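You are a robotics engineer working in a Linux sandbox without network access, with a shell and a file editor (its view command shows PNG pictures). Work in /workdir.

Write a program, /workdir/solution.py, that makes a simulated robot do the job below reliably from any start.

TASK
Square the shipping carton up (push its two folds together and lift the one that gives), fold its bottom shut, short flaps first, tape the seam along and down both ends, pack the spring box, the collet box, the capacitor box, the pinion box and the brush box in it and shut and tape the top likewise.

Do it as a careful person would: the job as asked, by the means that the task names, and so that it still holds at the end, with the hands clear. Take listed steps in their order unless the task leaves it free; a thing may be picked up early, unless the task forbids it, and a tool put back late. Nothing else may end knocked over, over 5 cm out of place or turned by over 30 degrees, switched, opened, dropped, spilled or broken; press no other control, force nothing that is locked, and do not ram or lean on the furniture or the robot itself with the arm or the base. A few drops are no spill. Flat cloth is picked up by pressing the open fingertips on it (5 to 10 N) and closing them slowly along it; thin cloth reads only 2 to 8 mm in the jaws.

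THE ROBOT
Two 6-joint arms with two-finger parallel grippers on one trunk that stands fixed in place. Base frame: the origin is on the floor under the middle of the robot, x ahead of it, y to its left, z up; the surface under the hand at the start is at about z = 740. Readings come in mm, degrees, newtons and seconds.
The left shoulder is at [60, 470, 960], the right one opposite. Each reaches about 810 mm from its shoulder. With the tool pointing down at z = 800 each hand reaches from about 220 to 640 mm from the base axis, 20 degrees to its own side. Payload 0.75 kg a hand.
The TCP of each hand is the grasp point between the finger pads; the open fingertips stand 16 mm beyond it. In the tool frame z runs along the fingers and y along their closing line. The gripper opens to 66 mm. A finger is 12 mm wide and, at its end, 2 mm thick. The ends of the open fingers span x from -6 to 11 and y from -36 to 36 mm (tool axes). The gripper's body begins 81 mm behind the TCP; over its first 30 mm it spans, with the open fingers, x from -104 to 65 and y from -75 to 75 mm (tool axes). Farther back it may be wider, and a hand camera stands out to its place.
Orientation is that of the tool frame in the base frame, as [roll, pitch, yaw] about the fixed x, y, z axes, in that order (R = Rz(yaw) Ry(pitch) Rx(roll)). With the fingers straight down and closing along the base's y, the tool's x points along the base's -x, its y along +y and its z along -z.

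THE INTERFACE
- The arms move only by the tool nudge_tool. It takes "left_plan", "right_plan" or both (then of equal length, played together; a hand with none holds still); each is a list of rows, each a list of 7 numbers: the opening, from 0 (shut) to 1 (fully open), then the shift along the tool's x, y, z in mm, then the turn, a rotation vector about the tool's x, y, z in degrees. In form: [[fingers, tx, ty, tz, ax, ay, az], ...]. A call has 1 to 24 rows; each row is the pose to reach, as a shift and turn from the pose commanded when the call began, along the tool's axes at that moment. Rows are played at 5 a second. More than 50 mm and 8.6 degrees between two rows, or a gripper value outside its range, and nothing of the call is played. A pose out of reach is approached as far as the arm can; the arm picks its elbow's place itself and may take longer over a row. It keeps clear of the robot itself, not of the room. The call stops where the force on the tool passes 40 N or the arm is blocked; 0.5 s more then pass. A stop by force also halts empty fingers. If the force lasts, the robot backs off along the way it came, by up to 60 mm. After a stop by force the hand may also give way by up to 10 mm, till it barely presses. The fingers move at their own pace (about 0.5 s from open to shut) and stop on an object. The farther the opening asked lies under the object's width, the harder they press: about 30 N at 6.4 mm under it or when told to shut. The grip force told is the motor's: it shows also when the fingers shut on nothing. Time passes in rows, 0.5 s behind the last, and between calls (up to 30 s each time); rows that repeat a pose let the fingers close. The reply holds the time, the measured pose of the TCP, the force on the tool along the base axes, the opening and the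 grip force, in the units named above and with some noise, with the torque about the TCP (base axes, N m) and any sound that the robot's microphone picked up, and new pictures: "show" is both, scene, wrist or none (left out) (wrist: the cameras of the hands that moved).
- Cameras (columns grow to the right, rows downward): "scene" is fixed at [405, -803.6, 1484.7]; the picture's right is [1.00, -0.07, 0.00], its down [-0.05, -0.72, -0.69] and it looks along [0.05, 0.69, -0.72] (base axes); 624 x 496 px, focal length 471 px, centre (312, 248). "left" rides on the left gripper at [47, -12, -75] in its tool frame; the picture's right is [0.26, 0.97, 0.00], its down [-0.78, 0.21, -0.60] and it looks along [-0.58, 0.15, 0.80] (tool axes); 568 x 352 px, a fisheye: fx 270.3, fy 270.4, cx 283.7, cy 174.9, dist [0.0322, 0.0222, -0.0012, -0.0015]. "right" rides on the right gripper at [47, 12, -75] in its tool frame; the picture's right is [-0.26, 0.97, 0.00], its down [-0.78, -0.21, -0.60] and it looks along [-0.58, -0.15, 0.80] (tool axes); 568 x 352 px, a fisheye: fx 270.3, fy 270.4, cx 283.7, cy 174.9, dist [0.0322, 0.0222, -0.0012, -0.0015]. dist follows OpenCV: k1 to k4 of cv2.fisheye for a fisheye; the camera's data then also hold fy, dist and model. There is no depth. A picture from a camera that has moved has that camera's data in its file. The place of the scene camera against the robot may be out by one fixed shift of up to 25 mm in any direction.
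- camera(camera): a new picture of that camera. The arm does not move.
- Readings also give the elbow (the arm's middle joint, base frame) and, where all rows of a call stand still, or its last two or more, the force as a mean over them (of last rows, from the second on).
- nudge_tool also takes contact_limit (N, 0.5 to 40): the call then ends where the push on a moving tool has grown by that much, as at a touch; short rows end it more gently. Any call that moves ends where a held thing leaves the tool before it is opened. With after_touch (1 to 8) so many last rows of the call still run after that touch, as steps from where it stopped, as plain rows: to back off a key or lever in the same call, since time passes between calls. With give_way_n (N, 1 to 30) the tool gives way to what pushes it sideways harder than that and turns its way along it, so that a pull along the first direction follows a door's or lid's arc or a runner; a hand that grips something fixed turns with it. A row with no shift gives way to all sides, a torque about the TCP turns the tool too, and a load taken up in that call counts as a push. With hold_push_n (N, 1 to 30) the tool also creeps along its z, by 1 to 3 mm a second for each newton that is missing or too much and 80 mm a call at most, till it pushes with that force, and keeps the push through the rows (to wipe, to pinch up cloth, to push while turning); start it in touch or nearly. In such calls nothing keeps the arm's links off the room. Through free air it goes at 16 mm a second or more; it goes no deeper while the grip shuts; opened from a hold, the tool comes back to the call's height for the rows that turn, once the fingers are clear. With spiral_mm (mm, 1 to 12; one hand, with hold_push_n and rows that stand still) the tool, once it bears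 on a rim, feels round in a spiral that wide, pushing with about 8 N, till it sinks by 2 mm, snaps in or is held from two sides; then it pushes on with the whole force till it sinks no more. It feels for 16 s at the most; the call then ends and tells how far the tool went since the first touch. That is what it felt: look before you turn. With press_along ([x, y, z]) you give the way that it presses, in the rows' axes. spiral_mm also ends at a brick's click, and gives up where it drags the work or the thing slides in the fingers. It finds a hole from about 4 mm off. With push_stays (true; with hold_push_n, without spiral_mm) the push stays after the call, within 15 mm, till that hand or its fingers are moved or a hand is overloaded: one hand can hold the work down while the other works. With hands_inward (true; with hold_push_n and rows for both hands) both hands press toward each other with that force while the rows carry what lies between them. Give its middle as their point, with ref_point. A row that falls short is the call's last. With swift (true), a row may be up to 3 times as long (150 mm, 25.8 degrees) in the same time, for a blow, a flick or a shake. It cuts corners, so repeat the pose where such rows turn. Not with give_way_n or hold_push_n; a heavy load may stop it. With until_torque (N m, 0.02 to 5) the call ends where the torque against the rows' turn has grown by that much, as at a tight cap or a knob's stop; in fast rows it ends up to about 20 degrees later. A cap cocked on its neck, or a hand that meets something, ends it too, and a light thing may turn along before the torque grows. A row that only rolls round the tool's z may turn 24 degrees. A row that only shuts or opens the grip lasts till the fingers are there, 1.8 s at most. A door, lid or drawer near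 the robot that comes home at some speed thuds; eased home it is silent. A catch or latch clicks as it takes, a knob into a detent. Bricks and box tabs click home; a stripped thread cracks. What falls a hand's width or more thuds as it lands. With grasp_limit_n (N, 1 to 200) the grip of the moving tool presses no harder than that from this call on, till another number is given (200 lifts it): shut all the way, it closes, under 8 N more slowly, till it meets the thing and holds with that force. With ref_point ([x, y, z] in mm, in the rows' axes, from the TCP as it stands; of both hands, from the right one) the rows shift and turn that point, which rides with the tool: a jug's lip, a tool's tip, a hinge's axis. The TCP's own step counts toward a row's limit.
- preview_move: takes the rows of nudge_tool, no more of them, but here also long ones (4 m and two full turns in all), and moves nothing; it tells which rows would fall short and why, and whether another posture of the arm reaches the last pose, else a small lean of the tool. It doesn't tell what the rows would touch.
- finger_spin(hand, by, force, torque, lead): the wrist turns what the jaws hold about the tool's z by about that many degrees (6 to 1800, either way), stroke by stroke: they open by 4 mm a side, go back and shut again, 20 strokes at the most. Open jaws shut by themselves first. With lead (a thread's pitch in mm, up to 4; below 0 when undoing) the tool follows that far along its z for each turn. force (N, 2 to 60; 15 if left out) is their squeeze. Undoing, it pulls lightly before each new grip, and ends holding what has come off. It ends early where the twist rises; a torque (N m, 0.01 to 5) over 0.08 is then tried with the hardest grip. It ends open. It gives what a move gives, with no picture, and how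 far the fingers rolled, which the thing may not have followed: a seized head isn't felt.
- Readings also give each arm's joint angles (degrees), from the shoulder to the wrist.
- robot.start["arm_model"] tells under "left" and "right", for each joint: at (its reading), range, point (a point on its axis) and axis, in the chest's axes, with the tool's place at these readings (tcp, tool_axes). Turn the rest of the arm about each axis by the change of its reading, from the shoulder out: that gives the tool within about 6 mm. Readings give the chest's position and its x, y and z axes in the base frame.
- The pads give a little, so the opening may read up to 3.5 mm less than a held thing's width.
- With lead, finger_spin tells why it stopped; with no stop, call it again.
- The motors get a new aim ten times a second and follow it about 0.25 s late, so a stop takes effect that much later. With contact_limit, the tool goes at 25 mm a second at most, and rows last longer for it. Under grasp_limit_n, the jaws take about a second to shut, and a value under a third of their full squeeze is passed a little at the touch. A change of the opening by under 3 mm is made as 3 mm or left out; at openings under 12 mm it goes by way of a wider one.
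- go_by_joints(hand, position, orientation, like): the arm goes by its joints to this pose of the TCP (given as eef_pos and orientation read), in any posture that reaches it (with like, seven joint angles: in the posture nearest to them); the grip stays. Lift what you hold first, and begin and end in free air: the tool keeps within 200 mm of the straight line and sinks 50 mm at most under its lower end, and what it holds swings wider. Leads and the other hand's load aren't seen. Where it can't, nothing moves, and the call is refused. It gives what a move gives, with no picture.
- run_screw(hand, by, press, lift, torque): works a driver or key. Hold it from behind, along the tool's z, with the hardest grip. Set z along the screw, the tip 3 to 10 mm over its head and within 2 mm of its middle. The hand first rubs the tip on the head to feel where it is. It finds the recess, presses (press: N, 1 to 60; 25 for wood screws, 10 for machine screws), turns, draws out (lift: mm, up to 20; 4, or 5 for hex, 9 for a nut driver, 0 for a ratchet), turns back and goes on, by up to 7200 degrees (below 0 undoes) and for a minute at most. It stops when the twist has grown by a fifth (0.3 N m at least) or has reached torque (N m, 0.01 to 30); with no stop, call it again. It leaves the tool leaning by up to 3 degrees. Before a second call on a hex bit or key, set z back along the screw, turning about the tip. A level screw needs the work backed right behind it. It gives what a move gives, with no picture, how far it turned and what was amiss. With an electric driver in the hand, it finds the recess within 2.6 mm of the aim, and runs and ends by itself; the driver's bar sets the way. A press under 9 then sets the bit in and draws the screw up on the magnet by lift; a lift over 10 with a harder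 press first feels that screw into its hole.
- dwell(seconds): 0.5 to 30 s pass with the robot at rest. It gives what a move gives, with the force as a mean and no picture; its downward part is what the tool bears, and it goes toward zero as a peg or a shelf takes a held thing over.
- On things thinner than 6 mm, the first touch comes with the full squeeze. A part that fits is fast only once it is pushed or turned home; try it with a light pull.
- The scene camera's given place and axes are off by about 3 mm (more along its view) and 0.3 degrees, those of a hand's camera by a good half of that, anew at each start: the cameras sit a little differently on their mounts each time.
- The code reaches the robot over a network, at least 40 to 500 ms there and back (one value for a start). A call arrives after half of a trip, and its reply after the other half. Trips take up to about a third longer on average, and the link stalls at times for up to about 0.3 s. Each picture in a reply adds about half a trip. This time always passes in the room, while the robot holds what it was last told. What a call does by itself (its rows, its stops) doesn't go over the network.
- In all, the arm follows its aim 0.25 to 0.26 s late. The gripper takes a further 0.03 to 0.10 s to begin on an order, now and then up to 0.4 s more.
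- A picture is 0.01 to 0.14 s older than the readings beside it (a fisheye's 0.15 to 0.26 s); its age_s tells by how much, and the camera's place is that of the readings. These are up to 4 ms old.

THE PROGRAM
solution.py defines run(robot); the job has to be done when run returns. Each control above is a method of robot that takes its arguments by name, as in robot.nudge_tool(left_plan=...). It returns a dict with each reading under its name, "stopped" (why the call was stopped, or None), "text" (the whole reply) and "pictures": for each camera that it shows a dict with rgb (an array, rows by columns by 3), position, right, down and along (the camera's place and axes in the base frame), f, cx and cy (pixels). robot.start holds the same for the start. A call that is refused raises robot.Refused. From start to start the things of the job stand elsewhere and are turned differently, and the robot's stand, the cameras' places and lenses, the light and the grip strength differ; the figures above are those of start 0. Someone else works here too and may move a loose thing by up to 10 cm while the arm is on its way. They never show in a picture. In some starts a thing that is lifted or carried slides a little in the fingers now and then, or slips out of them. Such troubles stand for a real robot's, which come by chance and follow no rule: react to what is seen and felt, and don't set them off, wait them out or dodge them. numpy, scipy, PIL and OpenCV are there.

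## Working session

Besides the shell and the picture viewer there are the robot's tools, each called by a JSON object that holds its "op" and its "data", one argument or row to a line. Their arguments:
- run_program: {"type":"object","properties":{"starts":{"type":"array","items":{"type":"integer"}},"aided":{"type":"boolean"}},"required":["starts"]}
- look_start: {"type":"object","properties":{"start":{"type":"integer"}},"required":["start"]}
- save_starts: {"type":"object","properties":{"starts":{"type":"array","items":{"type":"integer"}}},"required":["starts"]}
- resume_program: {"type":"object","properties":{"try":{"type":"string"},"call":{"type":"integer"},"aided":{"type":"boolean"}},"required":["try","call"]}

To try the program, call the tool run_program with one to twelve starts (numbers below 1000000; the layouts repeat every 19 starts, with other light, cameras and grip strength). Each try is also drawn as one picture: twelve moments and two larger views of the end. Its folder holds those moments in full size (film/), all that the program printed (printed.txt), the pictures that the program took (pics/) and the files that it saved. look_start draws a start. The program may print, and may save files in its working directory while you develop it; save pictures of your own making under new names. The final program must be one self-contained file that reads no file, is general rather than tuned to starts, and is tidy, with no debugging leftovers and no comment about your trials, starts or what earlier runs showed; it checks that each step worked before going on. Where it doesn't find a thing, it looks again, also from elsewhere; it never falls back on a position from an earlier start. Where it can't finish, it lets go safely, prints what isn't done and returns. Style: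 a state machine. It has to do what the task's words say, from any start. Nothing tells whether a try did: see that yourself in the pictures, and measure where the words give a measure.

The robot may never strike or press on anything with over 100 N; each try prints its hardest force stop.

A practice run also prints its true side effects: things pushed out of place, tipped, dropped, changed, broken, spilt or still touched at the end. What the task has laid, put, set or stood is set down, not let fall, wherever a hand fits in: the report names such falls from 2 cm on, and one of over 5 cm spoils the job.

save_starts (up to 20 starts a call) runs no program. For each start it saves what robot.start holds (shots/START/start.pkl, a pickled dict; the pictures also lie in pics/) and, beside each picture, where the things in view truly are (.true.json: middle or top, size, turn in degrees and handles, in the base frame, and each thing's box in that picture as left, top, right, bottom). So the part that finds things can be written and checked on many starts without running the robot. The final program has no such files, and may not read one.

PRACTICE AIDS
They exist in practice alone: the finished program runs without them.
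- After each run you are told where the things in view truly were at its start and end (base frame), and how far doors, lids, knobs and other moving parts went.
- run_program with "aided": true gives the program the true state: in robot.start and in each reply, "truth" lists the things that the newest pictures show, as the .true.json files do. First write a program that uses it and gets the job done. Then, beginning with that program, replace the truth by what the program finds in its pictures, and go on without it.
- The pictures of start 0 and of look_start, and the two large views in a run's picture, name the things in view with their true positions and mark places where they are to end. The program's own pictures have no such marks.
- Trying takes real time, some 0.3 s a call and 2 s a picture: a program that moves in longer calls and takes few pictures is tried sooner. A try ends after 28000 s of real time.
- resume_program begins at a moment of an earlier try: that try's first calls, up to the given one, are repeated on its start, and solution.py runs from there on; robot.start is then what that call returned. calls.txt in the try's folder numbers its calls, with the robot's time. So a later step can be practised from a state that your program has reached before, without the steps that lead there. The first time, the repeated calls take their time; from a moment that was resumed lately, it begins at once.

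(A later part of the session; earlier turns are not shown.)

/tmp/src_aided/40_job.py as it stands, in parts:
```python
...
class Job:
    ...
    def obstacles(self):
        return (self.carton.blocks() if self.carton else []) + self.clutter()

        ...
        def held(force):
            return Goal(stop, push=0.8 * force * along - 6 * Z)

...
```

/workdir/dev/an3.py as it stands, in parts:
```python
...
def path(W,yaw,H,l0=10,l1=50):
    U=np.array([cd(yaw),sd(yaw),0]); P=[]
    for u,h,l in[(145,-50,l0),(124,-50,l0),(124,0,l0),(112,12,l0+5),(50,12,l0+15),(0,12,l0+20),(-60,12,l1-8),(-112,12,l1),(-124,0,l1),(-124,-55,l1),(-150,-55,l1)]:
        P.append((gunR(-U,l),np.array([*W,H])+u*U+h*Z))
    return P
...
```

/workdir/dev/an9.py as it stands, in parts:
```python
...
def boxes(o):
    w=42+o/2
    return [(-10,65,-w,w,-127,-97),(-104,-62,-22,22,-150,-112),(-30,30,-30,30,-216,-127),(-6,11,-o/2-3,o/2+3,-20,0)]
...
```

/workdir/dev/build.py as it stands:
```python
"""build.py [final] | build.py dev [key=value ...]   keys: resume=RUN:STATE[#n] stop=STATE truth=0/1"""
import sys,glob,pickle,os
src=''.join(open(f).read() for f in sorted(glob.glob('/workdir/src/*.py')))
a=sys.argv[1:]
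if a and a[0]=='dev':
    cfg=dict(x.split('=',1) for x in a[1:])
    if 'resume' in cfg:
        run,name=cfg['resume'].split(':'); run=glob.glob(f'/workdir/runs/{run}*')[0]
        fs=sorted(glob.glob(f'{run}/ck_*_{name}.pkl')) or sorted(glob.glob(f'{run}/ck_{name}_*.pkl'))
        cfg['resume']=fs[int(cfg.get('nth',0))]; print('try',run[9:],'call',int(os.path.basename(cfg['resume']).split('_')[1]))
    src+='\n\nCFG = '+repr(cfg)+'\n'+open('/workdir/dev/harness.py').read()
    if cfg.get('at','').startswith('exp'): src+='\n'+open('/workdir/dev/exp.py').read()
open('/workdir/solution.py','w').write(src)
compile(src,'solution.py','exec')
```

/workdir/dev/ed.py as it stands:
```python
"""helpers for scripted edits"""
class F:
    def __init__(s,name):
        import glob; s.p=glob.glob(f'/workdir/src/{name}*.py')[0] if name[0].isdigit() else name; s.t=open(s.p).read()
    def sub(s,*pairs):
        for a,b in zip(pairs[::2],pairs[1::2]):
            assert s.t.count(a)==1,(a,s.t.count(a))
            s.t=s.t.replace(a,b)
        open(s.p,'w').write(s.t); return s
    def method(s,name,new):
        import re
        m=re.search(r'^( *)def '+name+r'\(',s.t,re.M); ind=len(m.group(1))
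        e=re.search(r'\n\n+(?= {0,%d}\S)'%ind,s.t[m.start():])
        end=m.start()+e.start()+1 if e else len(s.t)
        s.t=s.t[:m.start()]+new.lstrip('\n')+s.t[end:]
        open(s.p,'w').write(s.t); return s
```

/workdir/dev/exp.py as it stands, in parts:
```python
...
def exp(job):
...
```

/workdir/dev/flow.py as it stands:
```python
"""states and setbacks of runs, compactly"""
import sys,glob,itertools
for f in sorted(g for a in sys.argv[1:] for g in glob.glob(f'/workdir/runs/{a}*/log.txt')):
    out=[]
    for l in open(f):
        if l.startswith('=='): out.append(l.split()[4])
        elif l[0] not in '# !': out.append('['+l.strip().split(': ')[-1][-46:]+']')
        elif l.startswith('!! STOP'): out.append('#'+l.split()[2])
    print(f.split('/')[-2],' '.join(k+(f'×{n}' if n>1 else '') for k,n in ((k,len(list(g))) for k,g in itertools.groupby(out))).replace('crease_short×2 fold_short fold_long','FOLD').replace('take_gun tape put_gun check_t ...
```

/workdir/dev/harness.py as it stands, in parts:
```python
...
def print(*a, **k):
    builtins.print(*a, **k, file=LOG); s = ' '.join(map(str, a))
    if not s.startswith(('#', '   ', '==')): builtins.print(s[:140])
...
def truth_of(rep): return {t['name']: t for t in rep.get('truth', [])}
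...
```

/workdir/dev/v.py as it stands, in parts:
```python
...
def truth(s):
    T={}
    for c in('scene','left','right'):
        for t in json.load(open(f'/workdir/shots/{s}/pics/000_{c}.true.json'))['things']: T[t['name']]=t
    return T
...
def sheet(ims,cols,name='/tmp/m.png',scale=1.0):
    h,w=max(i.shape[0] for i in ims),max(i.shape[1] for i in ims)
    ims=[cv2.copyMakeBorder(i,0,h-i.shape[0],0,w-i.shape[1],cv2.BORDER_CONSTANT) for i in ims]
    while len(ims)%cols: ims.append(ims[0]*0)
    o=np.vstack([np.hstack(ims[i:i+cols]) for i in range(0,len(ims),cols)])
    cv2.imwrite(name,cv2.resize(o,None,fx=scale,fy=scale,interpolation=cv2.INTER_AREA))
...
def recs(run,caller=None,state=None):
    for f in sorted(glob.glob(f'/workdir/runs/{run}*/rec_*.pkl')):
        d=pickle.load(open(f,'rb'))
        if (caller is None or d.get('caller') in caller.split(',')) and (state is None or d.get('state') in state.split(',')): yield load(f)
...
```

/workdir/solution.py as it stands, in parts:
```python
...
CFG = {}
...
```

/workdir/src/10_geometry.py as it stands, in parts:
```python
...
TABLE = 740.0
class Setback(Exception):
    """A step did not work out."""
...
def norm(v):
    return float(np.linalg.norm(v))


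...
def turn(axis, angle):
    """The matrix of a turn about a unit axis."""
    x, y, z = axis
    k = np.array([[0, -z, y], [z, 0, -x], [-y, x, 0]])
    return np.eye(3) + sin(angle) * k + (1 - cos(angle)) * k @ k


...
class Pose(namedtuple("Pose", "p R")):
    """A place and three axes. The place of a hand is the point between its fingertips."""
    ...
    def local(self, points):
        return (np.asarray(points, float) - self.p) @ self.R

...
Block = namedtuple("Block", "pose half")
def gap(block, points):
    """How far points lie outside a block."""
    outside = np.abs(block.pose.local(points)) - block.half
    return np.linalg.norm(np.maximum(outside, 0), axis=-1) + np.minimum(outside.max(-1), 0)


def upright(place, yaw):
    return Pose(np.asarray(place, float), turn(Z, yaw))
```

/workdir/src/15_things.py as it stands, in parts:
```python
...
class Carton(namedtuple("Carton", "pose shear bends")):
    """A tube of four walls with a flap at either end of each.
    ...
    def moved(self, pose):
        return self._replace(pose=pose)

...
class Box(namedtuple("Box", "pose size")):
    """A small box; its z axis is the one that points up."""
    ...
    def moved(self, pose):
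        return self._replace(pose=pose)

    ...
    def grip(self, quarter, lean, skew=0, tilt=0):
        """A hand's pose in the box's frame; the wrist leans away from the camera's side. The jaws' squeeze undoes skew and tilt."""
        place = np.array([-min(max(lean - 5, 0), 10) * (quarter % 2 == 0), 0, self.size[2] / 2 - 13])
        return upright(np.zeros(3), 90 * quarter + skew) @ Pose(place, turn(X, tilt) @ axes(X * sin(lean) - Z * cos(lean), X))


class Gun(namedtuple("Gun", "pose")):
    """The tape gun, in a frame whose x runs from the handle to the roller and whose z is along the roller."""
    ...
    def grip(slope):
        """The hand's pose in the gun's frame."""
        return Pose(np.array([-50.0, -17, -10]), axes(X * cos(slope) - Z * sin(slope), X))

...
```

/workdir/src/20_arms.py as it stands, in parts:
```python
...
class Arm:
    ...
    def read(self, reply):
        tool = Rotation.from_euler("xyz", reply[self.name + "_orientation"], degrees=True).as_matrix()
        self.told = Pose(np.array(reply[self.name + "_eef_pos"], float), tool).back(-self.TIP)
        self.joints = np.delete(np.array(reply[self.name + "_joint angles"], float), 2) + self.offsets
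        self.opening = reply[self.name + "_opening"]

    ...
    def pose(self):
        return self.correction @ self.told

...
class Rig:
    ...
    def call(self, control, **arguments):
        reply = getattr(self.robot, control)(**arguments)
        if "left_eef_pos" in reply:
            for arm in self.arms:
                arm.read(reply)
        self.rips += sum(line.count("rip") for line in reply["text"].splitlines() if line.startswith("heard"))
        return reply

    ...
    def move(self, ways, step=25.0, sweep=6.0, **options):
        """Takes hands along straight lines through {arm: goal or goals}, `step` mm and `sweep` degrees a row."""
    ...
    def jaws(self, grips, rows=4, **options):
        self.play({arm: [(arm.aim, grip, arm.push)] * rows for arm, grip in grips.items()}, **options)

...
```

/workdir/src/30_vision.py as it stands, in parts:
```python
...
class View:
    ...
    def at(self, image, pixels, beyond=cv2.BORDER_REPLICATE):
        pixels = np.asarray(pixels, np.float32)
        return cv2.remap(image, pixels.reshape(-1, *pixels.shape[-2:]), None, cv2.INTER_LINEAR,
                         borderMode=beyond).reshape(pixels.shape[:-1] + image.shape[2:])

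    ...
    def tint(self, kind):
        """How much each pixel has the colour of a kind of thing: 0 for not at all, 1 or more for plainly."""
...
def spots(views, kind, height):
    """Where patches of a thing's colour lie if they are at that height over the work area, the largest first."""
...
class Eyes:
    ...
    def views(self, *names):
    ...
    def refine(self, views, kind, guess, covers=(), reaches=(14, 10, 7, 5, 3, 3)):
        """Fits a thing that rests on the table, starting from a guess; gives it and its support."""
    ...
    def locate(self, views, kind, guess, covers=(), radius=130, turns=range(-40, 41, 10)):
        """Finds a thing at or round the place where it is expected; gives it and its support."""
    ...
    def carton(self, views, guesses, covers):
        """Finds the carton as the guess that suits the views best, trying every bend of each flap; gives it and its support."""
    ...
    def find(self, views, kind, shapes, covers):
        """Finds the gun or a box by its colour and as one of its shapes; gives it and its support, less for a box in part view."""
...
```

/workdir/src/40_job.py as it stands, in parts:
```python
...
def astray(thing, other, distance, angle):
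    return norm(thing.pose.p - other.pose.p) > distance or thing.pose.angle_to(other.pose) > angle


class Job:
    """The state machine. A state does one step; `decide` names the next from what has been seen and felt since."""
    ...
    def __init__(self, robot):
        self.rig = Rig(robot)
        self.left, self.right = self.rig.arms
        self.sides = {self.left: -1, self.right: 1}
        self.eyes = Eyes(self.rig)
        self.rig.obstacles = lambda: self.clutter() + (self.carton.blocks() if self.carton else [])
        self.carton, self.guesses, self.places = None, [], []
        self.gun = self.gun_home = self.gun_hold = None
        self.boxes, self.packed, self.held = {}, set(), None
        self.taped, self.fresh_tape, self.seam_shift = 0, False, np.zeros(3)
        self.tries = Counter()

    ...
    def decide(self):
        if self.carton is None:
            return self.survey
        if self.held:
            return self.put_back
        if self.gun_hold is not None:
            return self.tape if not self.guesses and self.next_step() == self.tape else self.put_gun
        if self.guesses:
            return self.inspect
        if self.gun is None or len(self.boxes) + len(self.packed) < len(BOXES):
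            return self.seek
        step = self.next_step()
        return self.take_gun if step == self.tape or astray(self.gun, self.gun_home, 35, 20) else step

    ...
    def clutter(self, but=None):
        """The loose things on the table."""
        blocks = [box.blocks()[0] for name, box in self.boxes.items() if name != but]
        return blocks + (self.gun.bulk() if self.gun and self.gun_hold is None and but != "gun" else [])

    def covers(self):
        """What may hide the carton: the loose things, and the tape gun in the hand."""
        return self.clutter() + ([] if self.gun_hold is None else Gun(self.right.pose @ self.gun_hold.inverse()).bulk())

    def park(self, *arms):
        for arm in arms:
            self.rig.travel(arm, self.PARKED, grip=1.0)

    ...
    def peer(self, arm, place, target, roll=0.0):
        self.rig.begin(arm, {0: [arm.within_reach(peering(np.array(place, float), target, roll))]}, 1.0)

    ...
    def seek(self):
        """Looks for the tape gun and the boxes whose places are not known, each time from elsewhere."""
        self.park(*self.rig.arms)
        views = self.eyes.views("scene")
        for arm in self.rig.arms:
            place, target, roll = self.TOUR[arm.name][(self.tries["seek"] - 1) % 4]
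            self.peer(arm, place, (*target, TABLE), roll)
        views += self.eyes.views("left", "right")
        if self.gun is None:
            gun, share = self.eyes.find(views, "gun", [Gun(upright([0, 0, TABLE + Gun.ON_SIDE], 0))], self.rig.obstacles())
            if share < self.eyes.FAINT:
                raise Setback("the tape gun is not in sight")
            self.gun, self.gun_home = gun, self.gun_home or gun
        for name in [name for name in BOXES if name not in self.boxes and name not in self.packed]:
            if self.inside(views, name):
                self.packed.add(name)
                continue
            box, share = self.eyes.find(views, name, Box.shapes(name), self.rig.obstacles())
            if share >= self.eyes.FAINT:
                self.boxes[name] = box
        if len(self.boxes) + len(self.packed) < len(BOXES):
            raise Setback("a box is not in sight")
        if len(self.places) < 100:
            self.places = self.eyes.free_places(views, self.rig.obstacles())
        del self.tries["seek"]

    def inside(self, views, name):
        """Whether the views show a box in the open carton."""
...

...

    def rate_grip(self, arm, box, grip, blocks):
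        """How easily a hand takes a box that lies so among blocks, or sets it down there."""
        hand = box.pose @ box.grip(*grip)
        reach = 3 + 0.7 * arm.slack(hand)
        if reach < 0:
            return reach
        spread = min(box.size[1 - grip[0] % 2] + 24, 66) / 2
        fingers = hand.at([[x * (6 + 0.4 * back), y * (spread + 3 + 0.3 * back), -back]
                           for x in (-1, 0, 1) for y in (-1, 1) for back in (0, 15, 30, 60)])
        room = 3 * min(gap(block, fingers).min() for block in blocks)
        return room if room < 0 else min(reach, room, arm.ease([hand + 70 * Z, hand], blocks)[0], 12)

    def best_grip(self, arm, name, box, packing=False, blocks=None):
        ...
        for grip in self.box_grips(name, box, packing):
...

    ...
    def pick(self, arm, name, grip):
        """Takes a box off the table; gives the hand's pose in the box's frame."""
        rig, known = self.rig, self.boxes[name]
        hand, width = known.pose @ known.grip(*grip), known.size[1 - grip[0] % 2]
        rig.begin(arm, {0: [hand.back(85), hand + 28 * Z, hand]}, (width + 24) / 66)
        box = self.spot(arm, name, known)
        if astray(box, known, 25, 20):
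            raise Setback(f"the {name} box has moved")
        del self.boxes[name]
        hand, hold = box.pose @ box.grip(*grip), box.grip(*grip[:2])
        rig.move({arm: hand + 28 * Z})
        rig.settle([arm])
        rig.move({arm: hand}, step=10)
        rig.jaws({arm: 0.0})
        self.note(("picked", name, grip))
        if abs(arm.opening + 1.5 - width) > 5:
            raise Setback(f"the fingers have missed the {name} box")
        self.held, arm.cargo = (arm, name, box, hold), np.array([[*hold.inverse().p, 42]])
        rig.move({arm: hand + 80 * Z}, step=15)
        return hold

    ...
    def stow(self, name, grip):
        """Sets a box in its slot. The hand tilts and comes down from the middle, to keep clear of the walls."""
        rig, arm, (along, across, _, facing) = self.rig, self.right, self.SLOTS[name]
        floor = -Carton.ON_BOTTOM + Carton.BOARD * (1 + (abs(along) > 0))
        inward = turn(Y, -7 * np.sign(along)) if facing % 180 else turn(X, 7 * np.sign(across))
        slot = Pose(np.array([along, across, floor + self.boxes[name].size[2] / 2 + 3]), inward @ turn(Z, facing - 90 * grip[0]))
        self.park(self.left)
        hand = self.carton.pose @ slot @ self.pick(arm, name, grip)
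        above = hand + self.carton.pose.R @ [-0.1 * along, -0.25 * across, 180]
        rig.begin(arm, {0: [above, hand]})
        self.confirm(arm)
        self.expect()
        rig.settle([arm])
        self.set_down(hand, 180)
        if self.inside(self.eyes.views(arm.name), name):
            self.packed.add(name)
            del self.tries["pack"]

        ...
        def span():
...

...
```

View /tmp/m.png

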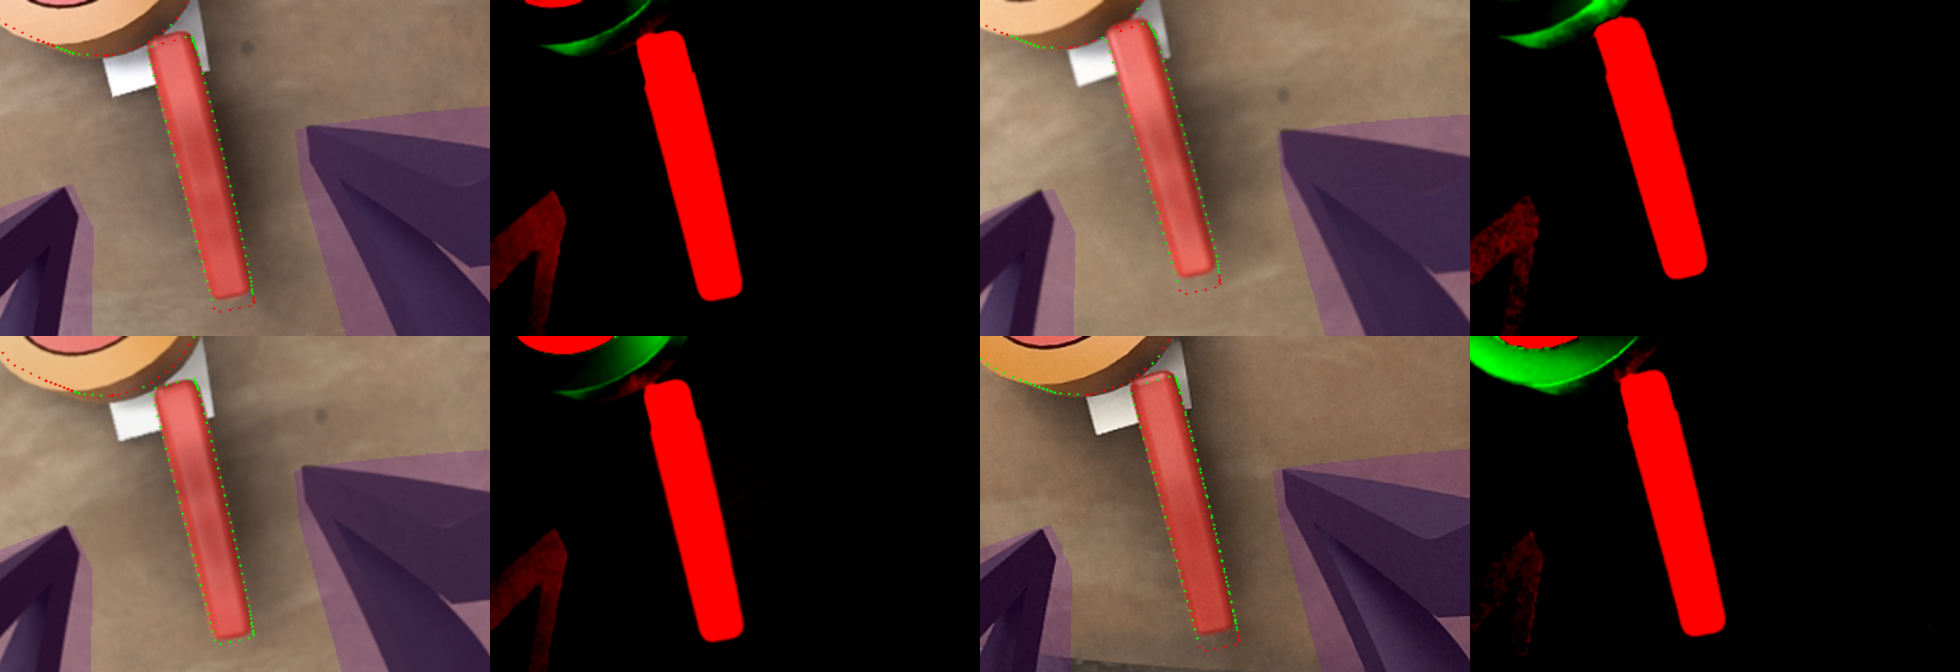

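```bash
cd /workdir && cat > /tmp/a.py <<'E'
exec(open('/workdir/dev/v.py').read())
def tg(r):
    t=[t for t in r.truth.values() if 'gun' in t['name']][0]
    return np.array(t['centre'])+r.gauge,t['yaw']
class Handle(Gun):
    def blocks(self): return [Block(self.pose @ upright([-88.5, -15.5, 1], 0), np.array([62.0, 10, 18]))]
last=None
for run in ('101_','103_'):
  for r in recs(run,caller='take_gun,put_gun'):
    if r.gun is None: continue
    cov=[b.blocks()[0] for b in r.boxes.values()]
    c,y=tg(r)
    f=lambda g,s:f"{s:.2f}{((g.pose.p-c)@g.pose.R)[:2].round()}"
    res=[r.E.locate(r.views[:1],'brush hue',Handle(r.gun.pose+r.gun.pose.R@[d,e,0]),cov,56,range(-20,21,10)) for d,e in ((0,0),(25,12))]
    name=r.name.split(':')[0]
    if name!=last: print('\n'+name,end=' '); last=name
    print(f(*res[0])+('' if norm(res[0][0].pose.p-res[1][0].pose.p)<3 else '!'+f(*res[1])),end=' ')
E
python /tmp/a.py
```

```text
101_start1 0.92[ 7. -4.] 0.92[ 7. -3.] 0.94[ 7. -1.] 0.92[ 6. -3.] 0.94[ 7. -1.] 0.95[ 6. -3.] 0.92[ 7. -4.] 0.95[ 7. -3.] 0.95[ 6. -3.] 
101_start11 0.93[ 1. -3.] 0.92[ 1. -3.] 0.95[ 1. -2.] 0.92[ 2. -3.] 
101_start16 0.92[ 2. -3.] 0.94[ 1. -1.] 0.92[ 2. -4.] 0.95[ 1. -2.] 0.95[ 1. -2.] 0.95[ 1. -2.] 
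101_start19 0.95[ 3. -4.] 0.95[ 2. -3.] 0.95[ 2. -4.] 0.95[ 3. -3.] 0.95[ 3. -3.] 0.92[ 2. -4.] 0.95[ 3. -3.] 0.95[ 2. -3.] 
101_start24 0.95[ 3. -1.] 0.92[ 2. -2.] 0.94[ 2. -0.] 0.92[ 2. -1.] 
101_start32 0.94[4. 1.] 0.95[4. 0.] 0.94[4. 1.] 0.92[ 4. -0.] 0.94[4. 1.] 0.92[4. 0.] 
101_start33 0.93[ 2. -1.] 0.92[ 2. -2.] 
101_start34 0.94[ 7. -2.] 0.91[ 7. -3.] 0.93[ 7. -1.] 0.92[ 6. -3.] 0.93[ 7. -2.] 0.95[ 6. -1.] 0.93[ 9. -3.] 0.92[ 7. -2.] 0.95[ 8. -1.] 0.92[ 7. -3.] 0.93[ 9. -2.] 0.92[ 7. -2.] 0.93[ 7. -1.] 0.92[ 7. -3.] 0.93[ 7. -2.] 0.92[ 7. -3.] 
101_start36 0.94[-0.  1.] 0.92[-1.  2.] 0.94[-1.  4.] 0.92[-1.  1.] 
103_start1 0.95[ 6. -3.] 0.92[ 5. -3.] 0.94[ 6. -1.] 0.92[ 5. -3.] 
103_start19 0.95[ 3. -7.] 0.95[ 3. -6.] 0.94[ 3. -5.] 0.92[ 2. -8.] 0.95[ 3. -6.] 0.95[ 3. -7.] 
103_start25 0.95[-3. -7.] 0.92[-3. -8.] 0.92[-3. -9.] 0.95[-3. -6.] 0.92[-2. -8.] 0.92[-3. -7.] 
103_start28 0.95[ 4. -2.] 0.92[ 3. -2.] 0.94[4. 0.] 0.95[ 3. -1.] 
103_start31 0.95[ 0. -4.] 0.92[ 0. -6.] 0.95[ 1. -5.] 0.92[ 1. -5.] 0.95[ 1. -5.] 0.92[ 0. -5.] 
103_start33 0.93[ 1. -2.] 0.92[ 2. -4.] 0.94[ 2. -2.] 0.92[ 2. -3.] 
103_start34 0.93[ 5. -1.] 0.92[ 5. -2.] 0.94[ 5. -1.] 0.92[ 5. -2.] 
103_start4 0.94[-2.  0.] 0.94[-3. -1.] 0.94[-2.  1.] 0.95[-3. -1.] 
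```

```bash
cd /workdir && python - <<'E'
import sys; sys.path.insert(0,'/workdir/dev')
from ed import F
F('15').sub('''BOXES = {''','''class Handle(Gun):
    """What a hand's camera sees of the tape gun from close by."""

    def blocks(self):
        return [Block(self.pose @ upright([-86.5, -17, 1], 0), np.array([62.0, 10, 18]))]


BOXES = {''')
F('30').sub('''            "tape": (62, 0.42)}''','''            "handle": (6, 0.22), "tape": (62, 0.42)}''',
'''self.tint("brush hue"), self.tint("tape hue")''','''self.tint("handle"), self.tint("tape hue")''')
F('40').sub('''        gun, share = self.eyes.refine(self.eyes.views("right", "scene"), "gun", known, self.clutter(but="gun"), (20, 14, 10, 7, 5, 3))
        self.gun = None
        if share < self.eyes.FAINT - 0.1 * (1 + self.tries["lost", "gun"]) or astray(gun, known, 20, 10):
            self.tries["lost", "gun"] += 1
            self.gun_home = self.gun_home if astray(known, self.gun_home, 35, 20) else None
            raise Setback("the tape gun is not where it was")
        hand = gun.pose @ Gun.grip(72)
''','''        misplaced = self.gun_misplaced()
        self.spot_gun(known)
        if self.gun is None or astray(self.gun, known, 30, 12):
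            self.gun_home = self.gun_home if misplaced else None
            raise Setback("the tape gun is not where it was")
        self.gun_home = self.gun_home or self.gun
        hand, self.gun = self.gun.pose @ Gun.grip(72), None
''','''        gun, share = self.eyes.locate(self.eyes.views("right", "scene"), "gun", self.gun_home, self.clutter(but="gun"), 56)
        self.gun = gun if share >= self.eyes.FAINT else None
''','''        self.spot_gun(self.gun_home)
''','''    def take_gun(self):
''','''    def gun_misplaced(self):
        return self.gun_home is not None and astray(self.gun, self.gun_home, 35, 20)

    def spot_gun(self, guess):
        """Finds the tape gun on the table with the camera of the hand above it."""
        handle, share = self.eyes.locate(self.eyes.views("right"), "handle", Handle(guess.pose), self.clutter(but="gun"), 56)
        self.gun = Gun(handle.pose) if share >= self.eyes.PLAIN else None

    def take_gun(self):
''','''step == self.tape or astray(self.gun, self.gun_home, 35, 20) else step''','''step == self.tape or self.gun_misplaced() else step''',
'''            self.gun, self.gun_home = gun, self.gun_home or gun
''','''            self.gun = gun
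''')
E
grep -n "gun_home" src/*.py dev/harness.py | cut -c1-170; for r in 101_start1 101_start19 103_start19 103_start25 099_start2 099_start3 099_start7; do echo $r; grep -B2 "STOP.*left the tool" runs/$r/log.txt | grep -v "^--" | cut -c1-130; done
```

```text
src/40_job.py:40:        self.gun = self.gun_home = self.gun_hold = None
src/40_job.py:783:        return self.gun_home is not None and astray(self.gun, self.gun_home, 35, 20)
src/40_job.py:798:            self.gun_home = self.gun_home if misplaced else None
src/40_job.py:800:        self.gun_home = self.gun_home or self.gun
src/40_job.py:916:        down = self.gun_home.pose @ Gun.grip(72)
src/40_job.py:922:        self.gun = self.gun_home
src/40_job.py:926:        self.spot_gun(self.gun_home)
101_start1
   refine gun 0.85 d[ 4 -1  0] y-1 
#422 gripped l[-1 -3  1]o66 r[3 1 0]o22 C[ 451 -156  864] y-51 t0 w89 b90/90/90/90
!! STOP 423 stopped in row 9 (right hand): the held thing left the tool; the commanded pose is now the measured one
101_start19
pack: the carton is not as it was
== #646 t=1740 r=1225 put_back
!! STOP 649 stopped in row 12 (right hand): the held thing left the tool; the commanded pose is now the measured one
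pack: the carton is not as it was
== #811 t=2211 r=1517 put_back
!! STOP 813 stopped in row 4 (right hand): the held thing left the tool; the commanded pose is now the measured one
103_start19
   locate pin 0.84 d[-5 -1  0] y-0 
#480 ('picked', 'pinion', (0, 10)) r[1 0 0]o50 
!! STOP 481 stopped in row 5 (right hand): the held thing left the tool; the commanded pose is now the measured one
103_start25
   locate pin 0.90 d[-1  0  0] y-0 
#458 ('picked', 'pinion', (0, 0, 0, 0)) l[0 0 0]o49 C[ 447 -155  790] y-46 t0 w93 b3/-53/1/-63
!! STOP 460 stopped in row 9 (left hand): the held thing left the tool; the commanded pose is now the measured one
099_start2
   locate pin 0.92 d[ 5 -1  0] y-1 
#636 ('picked', 'pinion', (0, 0, 0)) l[-1  1  0]o49 C[ 444 -156  790] y-47 t0 w93 b2/-60/-1/-60
!! STOP 637 stopped in row 5 (left hand): the held thing left the tool; the commanded pose is now the measured one
099_start3
   refine gun 0.89 d[ 6 -3  0] y-0 
#300 gripped l[-1  1  1]o66 r[ 2 -1  0]o22 C[ 457 -169  864] y-41 t0 w88 b90/90/90/90
!! STOP 301 stopped in row 15 (right hand): the held thing left the tool; the commanded pose is now the measured one
099_start7
   refine gun 0.71 d[-2 -2  0] y1 
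#940 gripped l[-1  2  1]o66 r[-3  1 -1]o22 C[ 445 -154  790] y-45 t0 w92 b89/53/89/48
!! STOP 941 stopped in row 8 (right hand): the held thing left the tool; the commanded pose is now the measured one
```

```bash
cd /workdir && python dev/flow.py 101_start19 | cut -c1-1500; tail -5 runs/101_start19/log.txt | cut -c1-250; cat runs/101_start19/printed.txt | tail -3 | cut -c1-300; sed -n 1,200p dev/harness.py | grep -n "def \|CFG" | head -50
```

```text
101_start19 survey seek clear×3 slide×3 open_up place square_up FOLD take_gun tape [the carton is not as it was] put_gun take_gun tape [the carton is not as it was] put_gun take_gun tape [the carton is not as it was] put_gun TAPE swing turn_over place splay [the carton is not in sight]×2 pack×2 [the carton is not as it was] put_back #649 [ol; the commanded pose is now the measured one] [the carton is not in sight]×2 seek pack×2 [the carton is not as it was] put_back [the carton is not in sight]×2 pack [the fingers have missed the pinion box] seek pack [the carton is not as it was] put_back #813 [ol; the commanded pose is now the measured one] seek pack×6 [the carton is not in sight]×2 pack×2 crease_short×2 fold_short×5 [the top is not shut and taped.] [end r=2244 cpu=264]
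   locate 0.52 d[ 1 -2  0] y-0 w0 b0/1/-1/-0  C[ 447 -156  790] y-48 t0 w93 b82/-51/63/-57 
#1155 deep l[  4 -13  34]o0 r[ 3  4 11]o0 
   carton 0.69 d[ 1 -1  0] y-0 w0 b0/2/-0/-2  C[ 447 -156  790] y-48 t0 w93 b82/-51/63/-57 7s
Giving up at 'fold_short': the top is not shut and taped.
end r=2244 cpu=264
inspect: the carton is not in sight
Giving up at 'fold_short': the top is not shut and taped.
end r=2244 cpu=264
5:def print(*a, **k):
9:    def __init__(s, robot, n=0): s._r, s.n, s.start, s.Refused, s.last, s.heard = robot, n, robot.start, robot.Refused, robot.start, []
10:    def __getattr__(s, name):
12:        def f(**kw):
22:def true_carton(T, expected):
24:    def fit(shear):
44:def show(c):
49:def truth_of(rep): return {t['name']: t for t in rep.get('truth', [])}
50:def true_gun(T, guess):
53:def gauged(T, expected):
55:def versus(kind, thing, share):
65:def logged(name, text):
67:    def f(s, *a, **k):
74:def log_held(s, a, r):
79:def log_calibrate(s, a, r):
86:def plain(v):
90:def views(s, *names):
98:    if CFG.get('rec', '1') == '1':
106:def note(job, what):
111:        if name == CFG.get('stop') and rig.robot.n > Dev.n0:
113:            if Dev.stops > int(CFG.get('after', 0)): raise Stop
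116:    out += ' '.join(f"{a.name[0]}{(a.pose.p - a.target.p).round().astype(int)}o{a.opening:.0f}" for a in rig.arms if np.abs(a.aim - job.PARKED).max() > 1 and a.name[0] in CFG.get('arms', 'lr'))
126:    for name in CFG.get('snap', '').split(',') if CFG.get('snap') and Dev.state in CFG.get('snapin', Dev.state) else []:
131:def play(s, tracks, **o):
138:def save(job, name):
142:    def find_class(s, m, n): return globals()[n] if n in globals() and not m.startswith(('numpy', 'scipy', 'builtins', 'collections')) else super().find_class(m, n)
143:def run(robot):
149:    if 'resume' in CFG:
150:        Dev.n0 = int(CFG['resume'].split('/')[-1].split('_')[1])
151:        job, Dev.gauge = Loader(open(CFG['resume'], 'rb')).load(); job.rig.robot = Counted(robot, Dev.n0)
158:    try: globals()[CFG['at']](job) if 'at' in CFG else job.run()
```

```bash
cd /workdir && cat > /tmp/a.py <<'E'
exec(open('/workdir/dev/v.py').read())
ims=[]
for r in recs('103_start34'):
    if 599<r.n<616 or 645<r.n<660:
        print(r.name,r.caller,[v.name for v in r.views],[(k,t['centre'],t.get('yaw'),t.get('tilt')) for k,t in r.truth.items() if 'collet' in k])
        ims+=[v.rgb[:,:,::-1] for v in r.views]
sheet(ims[:9],3,scale=0.9)
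E
python /tmp/a.py
```

```text
103_start34:608 seek ['scene'] [('collet box', [437.0, -106.0, 762.0], 39.0, 0)]
103_start34:613 seek ['left', 'right'] [('collet box', [437.0, -106.0, 762.0], 39.0, 0)]
103_start34:648 confirm ['scene', 'right'] [('collet box', [437.0, -106.0, 762.0], 39.0, 0)]
103_start34:655 stow ['right'] [('collet box', [437.0, -106.0, 762.0], 39.0, 0)]
```

View /tmp/m.png

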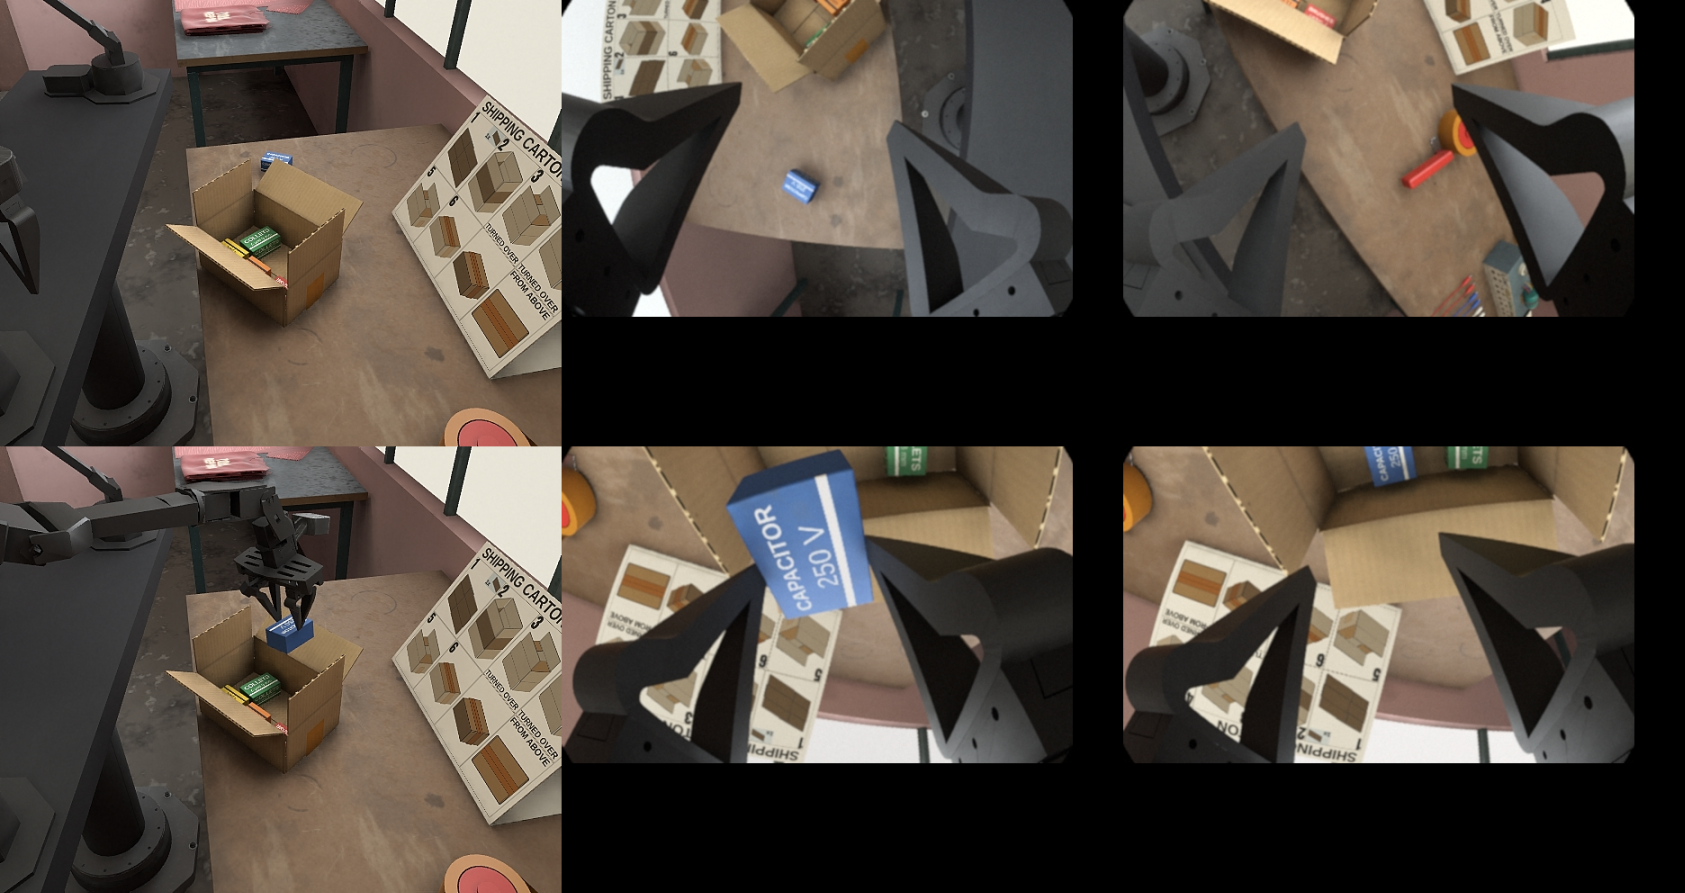

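```bash
cd /workdir && cat > /tmp/a.py <<'E'
exec(open('/workdir/dev/v.py').read())
from collections import Counter
C=Counter()
for run in ('101_','103_'):
  for r in recs(run,caller='seek,stow,inspect'):
    c=r.carton
    if c is None or not c.has_bottom or c.lying or c.bends[1]>0 or c.bends[0]>20 or c.bends[2]>20: continue
    room = Block(c.pose, np.array([Carton.LENGTH, Carton.WIDTH, Carton.HEIGHT]) / 2)
    for name in BOXES:
        t=[t for k,t in r.truth.items() if name in k]
        if not t: continue
        true=gap(room,np.array(t[0]['centre']))<0
        seen=[v.name for v in r.views if any(gap(room,p)<0 for p in spots([v],name,TABLE+35))]
        C[r.caller,name,bool(true),bool(seen)]+=1
        if seen and not true and C[r.caller,name,False,True]<4: print(r.name,r.caller,name,seen)
for k in sorted(C): print(k,C[k],end='; ')
E
python /tmp/a.py
```

```text
101_start16:441 inspect pinion ['left']
101_start24:446 inspect pinion ['scene']
101_start34:653 inspect pinion ['scene', 'right']
('inspect', 'brush', False, False) 56; ('inspect', 'brush', True, True) 46; ('inspect', 'capacitor', False, False) 87; ('inspect', 'capacitor', True, True) 15; ('inspect', 'collet', False, False) 71; ('inspect', 'collet', True, True) 31; ('inspect', 'pinion', False, False) 18; ('inspect', 'pinion', False, True) 8; ('inspect', 'pinion', True, False) 3; ('inspect', 'pinion', True, True) 73; ('inspect', 'spring', False, False) 41; ('inspect', 'spring', True, True) 61; ('seek', 'brush', False, False) 14; ('seek', 'brush', True, False) 1; ('seek', 'brush', True, True) 1; ('seek', 'capacitor', False, False) 16; ('seek', 'collet', False, False) 14; ('seek', 'collet', True, False) 1; ('seek', 'collet', True, True) 1; ('seek', 'pinion', False, False) 12; ('seek', 'pinion', True, True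) 4; ('seek', 'spring', False, False) 14; ('seek', 'spring', True, False) 1; ('seek', 'spring', True, True) 1; ('stow', 'brush', False, False) 29; ('stow', 'brush', True, False) 15; ('stow', 'brush', True, True) 29; ('stow', 'capacitor', False, False) 57; ('stow', 'capacitor', True, True) 15; ('stow', 'collet', False, False) 44; ('stow', 'collet', True, True) 29; ('stow', 'pinion', True, False) 26; ('stow', 'pinion', True, True) 47; ('stow', 'spring', False, False) 14; ('stow', 'spring', True, False) 29; ('stow', 'spring', True, True) 30; 
```

```bash
cd /workdir && python - <<'E'
import sys; sys.path.insert(0,'/workdir/dev')
from ed import F
F('40').sub('''        self.boxes, self.packed, self.held = {}, set(), None
''','''        self.boxes, self.packed, self.load, self.held = {}, set(), [], None
''','''        if self.gun is None or len(self.boxes) + len(self.packed) < len(BOXES):
''','''        if self.gun is None or self.missing():
''','''        """The loose things on the table."""
        blocks = [box.blocks()[0] for name, box in self.boxes.items() if name != but]
''','''        """The loose things on the table and in the carton."""
        blocks = [box.blocks()[0] for name, box in self.boxes.items() if name != but]
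        blocks += [Block(self.carton.pose @ block.pose, block.half) for block in self.load]
''','''    def covers(self):
''','''    def missing(self):
        return [name for name in BOXES if name not in self.boxes and name not in self.packed]

    def within(self, place):
        """Whether a place lies in the open carton."""
        room = Block(self.carton.pose, np.array([Carton.LENGTH, Carton.WIDTH, Carton.HEIGHT]) / 2)
        return self.carton.has_bottom and not self.carton.lying and gap(room, place) < 0

    def covers(self):
''','''        for name in [name for name in BOXES if name not in self.boxes and name not in self.packed]:
            if self.inside(views, name):
                self.packed.add(name)
                continue
            box, share = self.eyes.find(views, name, Box.shapes(name), self.rig.obstacles())
            if share >= self.eyes.FAINT:
                self.boxes[name] = box
        if len(self.boxes) + len(self.packed) < len(BOXES):
''','''        for name in self.missing():
            box, share = self.eyes.find(views, name, Box.shapes(name), self.rig.obstacles())
            if share >= self.eyes.FAINT and not self.within(box.pose.p):
                self.boxes[name] = box
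            elif self.within(self.carton.pose.p):
                self.look_inside(name)
        if self.missing():
''','''        spread = min(box.size[1 - grip[0] % 2] + 24, 66) / 2
''','''        spread = self.span(box, grip) / 2
''','''    def rate_grip(self, arm''','''    def span(self, box, grip):
        """How far the jaws open for a box."""
        return min(box.size[1 - grip[0] % 2] + (14 if self.within(box.pose.p) else 24), 66)

    def rate_grip(self, arm''','''        """Takes a box off the table; gives''','''        """Takes up a box; gives''',
'''hand + 28 * Z, hand]}, (width + 24) / 66)''','''hand + 28 * Z, hand]}, self.span(known, grip) / 66)''',
'''        rig.move({arm: hand + 80 * Z}, step=15)
        return hold''','''        rig.move({arm: hand + (180 if self.within(box.pose.p) else 80) * Z}, step=15)
        return hold''',
'''        slot = Pose(np.array([along, across, floor + self.boxes[name].size[2] / 2 + 3]), inward @ turn(Z, facing - 90 * grip[0]))
''','''        box = self.boxes[name].moved(upright([along, across, floor + self.boxes[name].size[2] / 2], facing - 90 * grip[0]))
        slot = Pose(box.pose.p + 3 * Z, inward @ box.pose.R)
''','''        if self.inside(self.eyes.views(arm.name), name):
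            self.packed.add(name)
''','''        if any(map(self.within, spots(self.eyes.views(arm.name), name, TABLE + 35))):
            self.packed.add(name)
            self.load += box.blocks()
''').method('inside','''    def look_inside(self, name):
        """Looks for a box in the carton. One that has fallen in is to be packed anew, if a grip fits it."""
        self.park(self.left)
        views, middle = [], self.carton.pose
        for place, target in (([15, -75, 260], [0, 30, -20]), ([-15, 15, 250], [0, -20, -20])):
            self.peer(self.right, middle.at(place), middle.at(target))
            views += self.eyes.views("right")
        shapes = [shape.moved(shape.pose + level * Z) for level in (6, 36) for shape in Box.shapes(name)]
        box, share = self.eyes.find(views, name, shapes, self.rig.obstacles())
        found = share >= self.eyes.FAINT and self.within(box.pose.p)
        self.tries["inside", name] += found
        if found and self.tries["inside", name] < 4 and self.best_grip(self.right, name, box)[0] > 0:
            self.boxes[name] = box
        elif found or self.tries["seek"] > 4 and any(map(self.within, spots(views, name, TABLE + 35))):
            self.packed.add(name)
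''')
E
cat dev/exp.py | head -40; sed -n 136,165p dev/harness.py; ls runs/103_start34/ck_06*
```

```text
import inspect as _i, textwrap
def variant(name, *pairs):
    src = open('solution.py').read(); a = src.index(f'    def {name}(self'); b = src.index('\n    def ', a + 10)
    t = textwrap.dedent(src[a:b])
    for x, y in zip(pairs[::2], pairs[1::2]):
        assert x in t, x
        t = t.replace(x, y)
    exec(t, globals()); setattr(Job, name, globals()[name])
def exp(job):
    vs = [(-27, 0), (-21, 0), (-15, 0), (-13, 8)]
    inner = Job.take_gun
    def take_gun(s):
        z, lead = vs.pop(0); print('variant', z, lead)
        variant('tape', '[-end, -4, -13], [-end, -4, -36], -X, 55, lead=8', f'[-end, -4, {z}], [-end, -4, -38], -X, 55, lead={lead}')
        inner(s)
    Job.take_gun = take_gun
    job.run()
Rig.play = play
Rig.note = lambda s, what: note(Dev.job, what)
def save(job, name):
    rig = job.rig; robot, obs = rig.robot, rig.obstacles; rig.robot = rig.obstacles = None
    pickle.dump((job, Dev.gauge), open(f'ck_{robot.n:04d}_{name}.pkl', 'wb')); rig.robot, rig.obstacles = robot, obs
class Loader(pickle.Unpickler):
    def find_class(s, m, n): return globals()[n] if n in globals() and not m.startswith(('numpy', 'scipy', 'builtins', 'collections')) else super().find_class(m, n)
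def run(robot):
    import types
    m = sys.modules.get(Job.__module__)
    if m is None or getattr(m, 'Job', None) is not Job:
        m = sys.modules[Job.__module__] = types.ModuleType(Job.__module__); m.__dict__.update(globals())
    Dev.t0 = time.time()
    if 'resume' in CFG:
        Dev.n0 = int(CFG['resume'].split('/')[-1].split('_')[1])
        job, Dev.gauge = Loader(open(CFG['resume'], 'rb')).load(); job.rig.robot = Counted(robot, Dev.n0)
        job.rig.obstacles = lambda: job.clutter() + (job.carton.blocks() if job.carton else [])
        fresh = Job(types.SimpleNamespace(start={**robot.start, 'pictures': {'scene': {'position': [0, 0, 0]}}})); job.__dict__ = {**fresh.__dict__, **job.__dict__}; job.eyes.__dict__ = {**fresh.eyes.__dict__, **job.eyes.__dict__}
        job.rig.__dict__ = {**fresh.rig.__dict__, **job.rig.__dict__}
        for a in job.rig.arms: a.__dict__ = {**Arm(a.name, robot.start).__dict__, **a.__dict__}
    else: job = Job(Counted(robot))
    Dev.job = job
    try: globals()[CFG['at']](job) if 'at' in CFG else job.run()
    except Stop: pass
    print('\n' * 0 + f'end r={time.time() - Dev.t0:.0f} cpu={time.process_time():.0f}')
runs/103_start34/ck_0605_seek.pkl
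runs/103_start34/ck_0613_pack.pkl
runs/103_start34/ck_0630_pack.pkl
runs/103_start34/ck_0655_inspect.pkl
runs/103_start34/ck_0660_crease_short.pkl
runs/103_start34/ck_0671_inspect.pkl
runs/103_start34/ck_0676_crease_short.pkl
runs/103_start34/ck_0687_inspect.pkl
runs/103_start34/ck_0692_fold_short.pkl
```

```bash
cd /workdir && python - <<'E'
s=open('dev/exp.py').read()
s=s[:s.index('def exp(job)')]+'''def exp(job):
    rng = np.random.default_rng(int(CFG.get('seed', 0))); dropped = set(); inner = Job.set_down
    def set_down(s, hand, height):
        arm, name = s.held[:2]
        if height == 180 and name not in dropped:
            dropped.add(name)
            s.rig.move({arm: arm.target + np.r_[rng.uniform(-25, 25, 2), 0]})
            s.rig.jaws({arm: (arm.opening + 6) / 66}, 4); s.rig.jaws({arm: 0.0}, 5)
            T = truth_of(s.rig.call('camera', camera='scene')); T.update(truth_of(s.rig.call('camera', camera='right')))
            for k, t in T.items():
                if name in k: print('DROP', name, s.carton.pose.local(t['centre']).round(), {a: t[a] for a in t if a in ('yaw', 'tilt', 'size')})
            raise Setback('slipped')
        inner(s, hand, height)
    Job.set_down = set_down
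    job.run()
'''
open('dev/exp.py','w').write(s)
E
ls runs/103_start34/ck_04*; python dev/build.py dev resume=103_start34:pack nth=0 at=exp stop=crease_short seed=1
```

```text
runs/103_start34/ck_0411_inspect.pkl
runs/103_start34/ck_0416_pack.pkl
runs/103_start34/ck_0438_pack.pkl
runs/103_start34/ck_0459_inspect.pkl
runs/103_start34/ck_0464_pack.pkl
runs/103_start34/ck_0484_pack.pkl
try runs/103_start34 call 416
```

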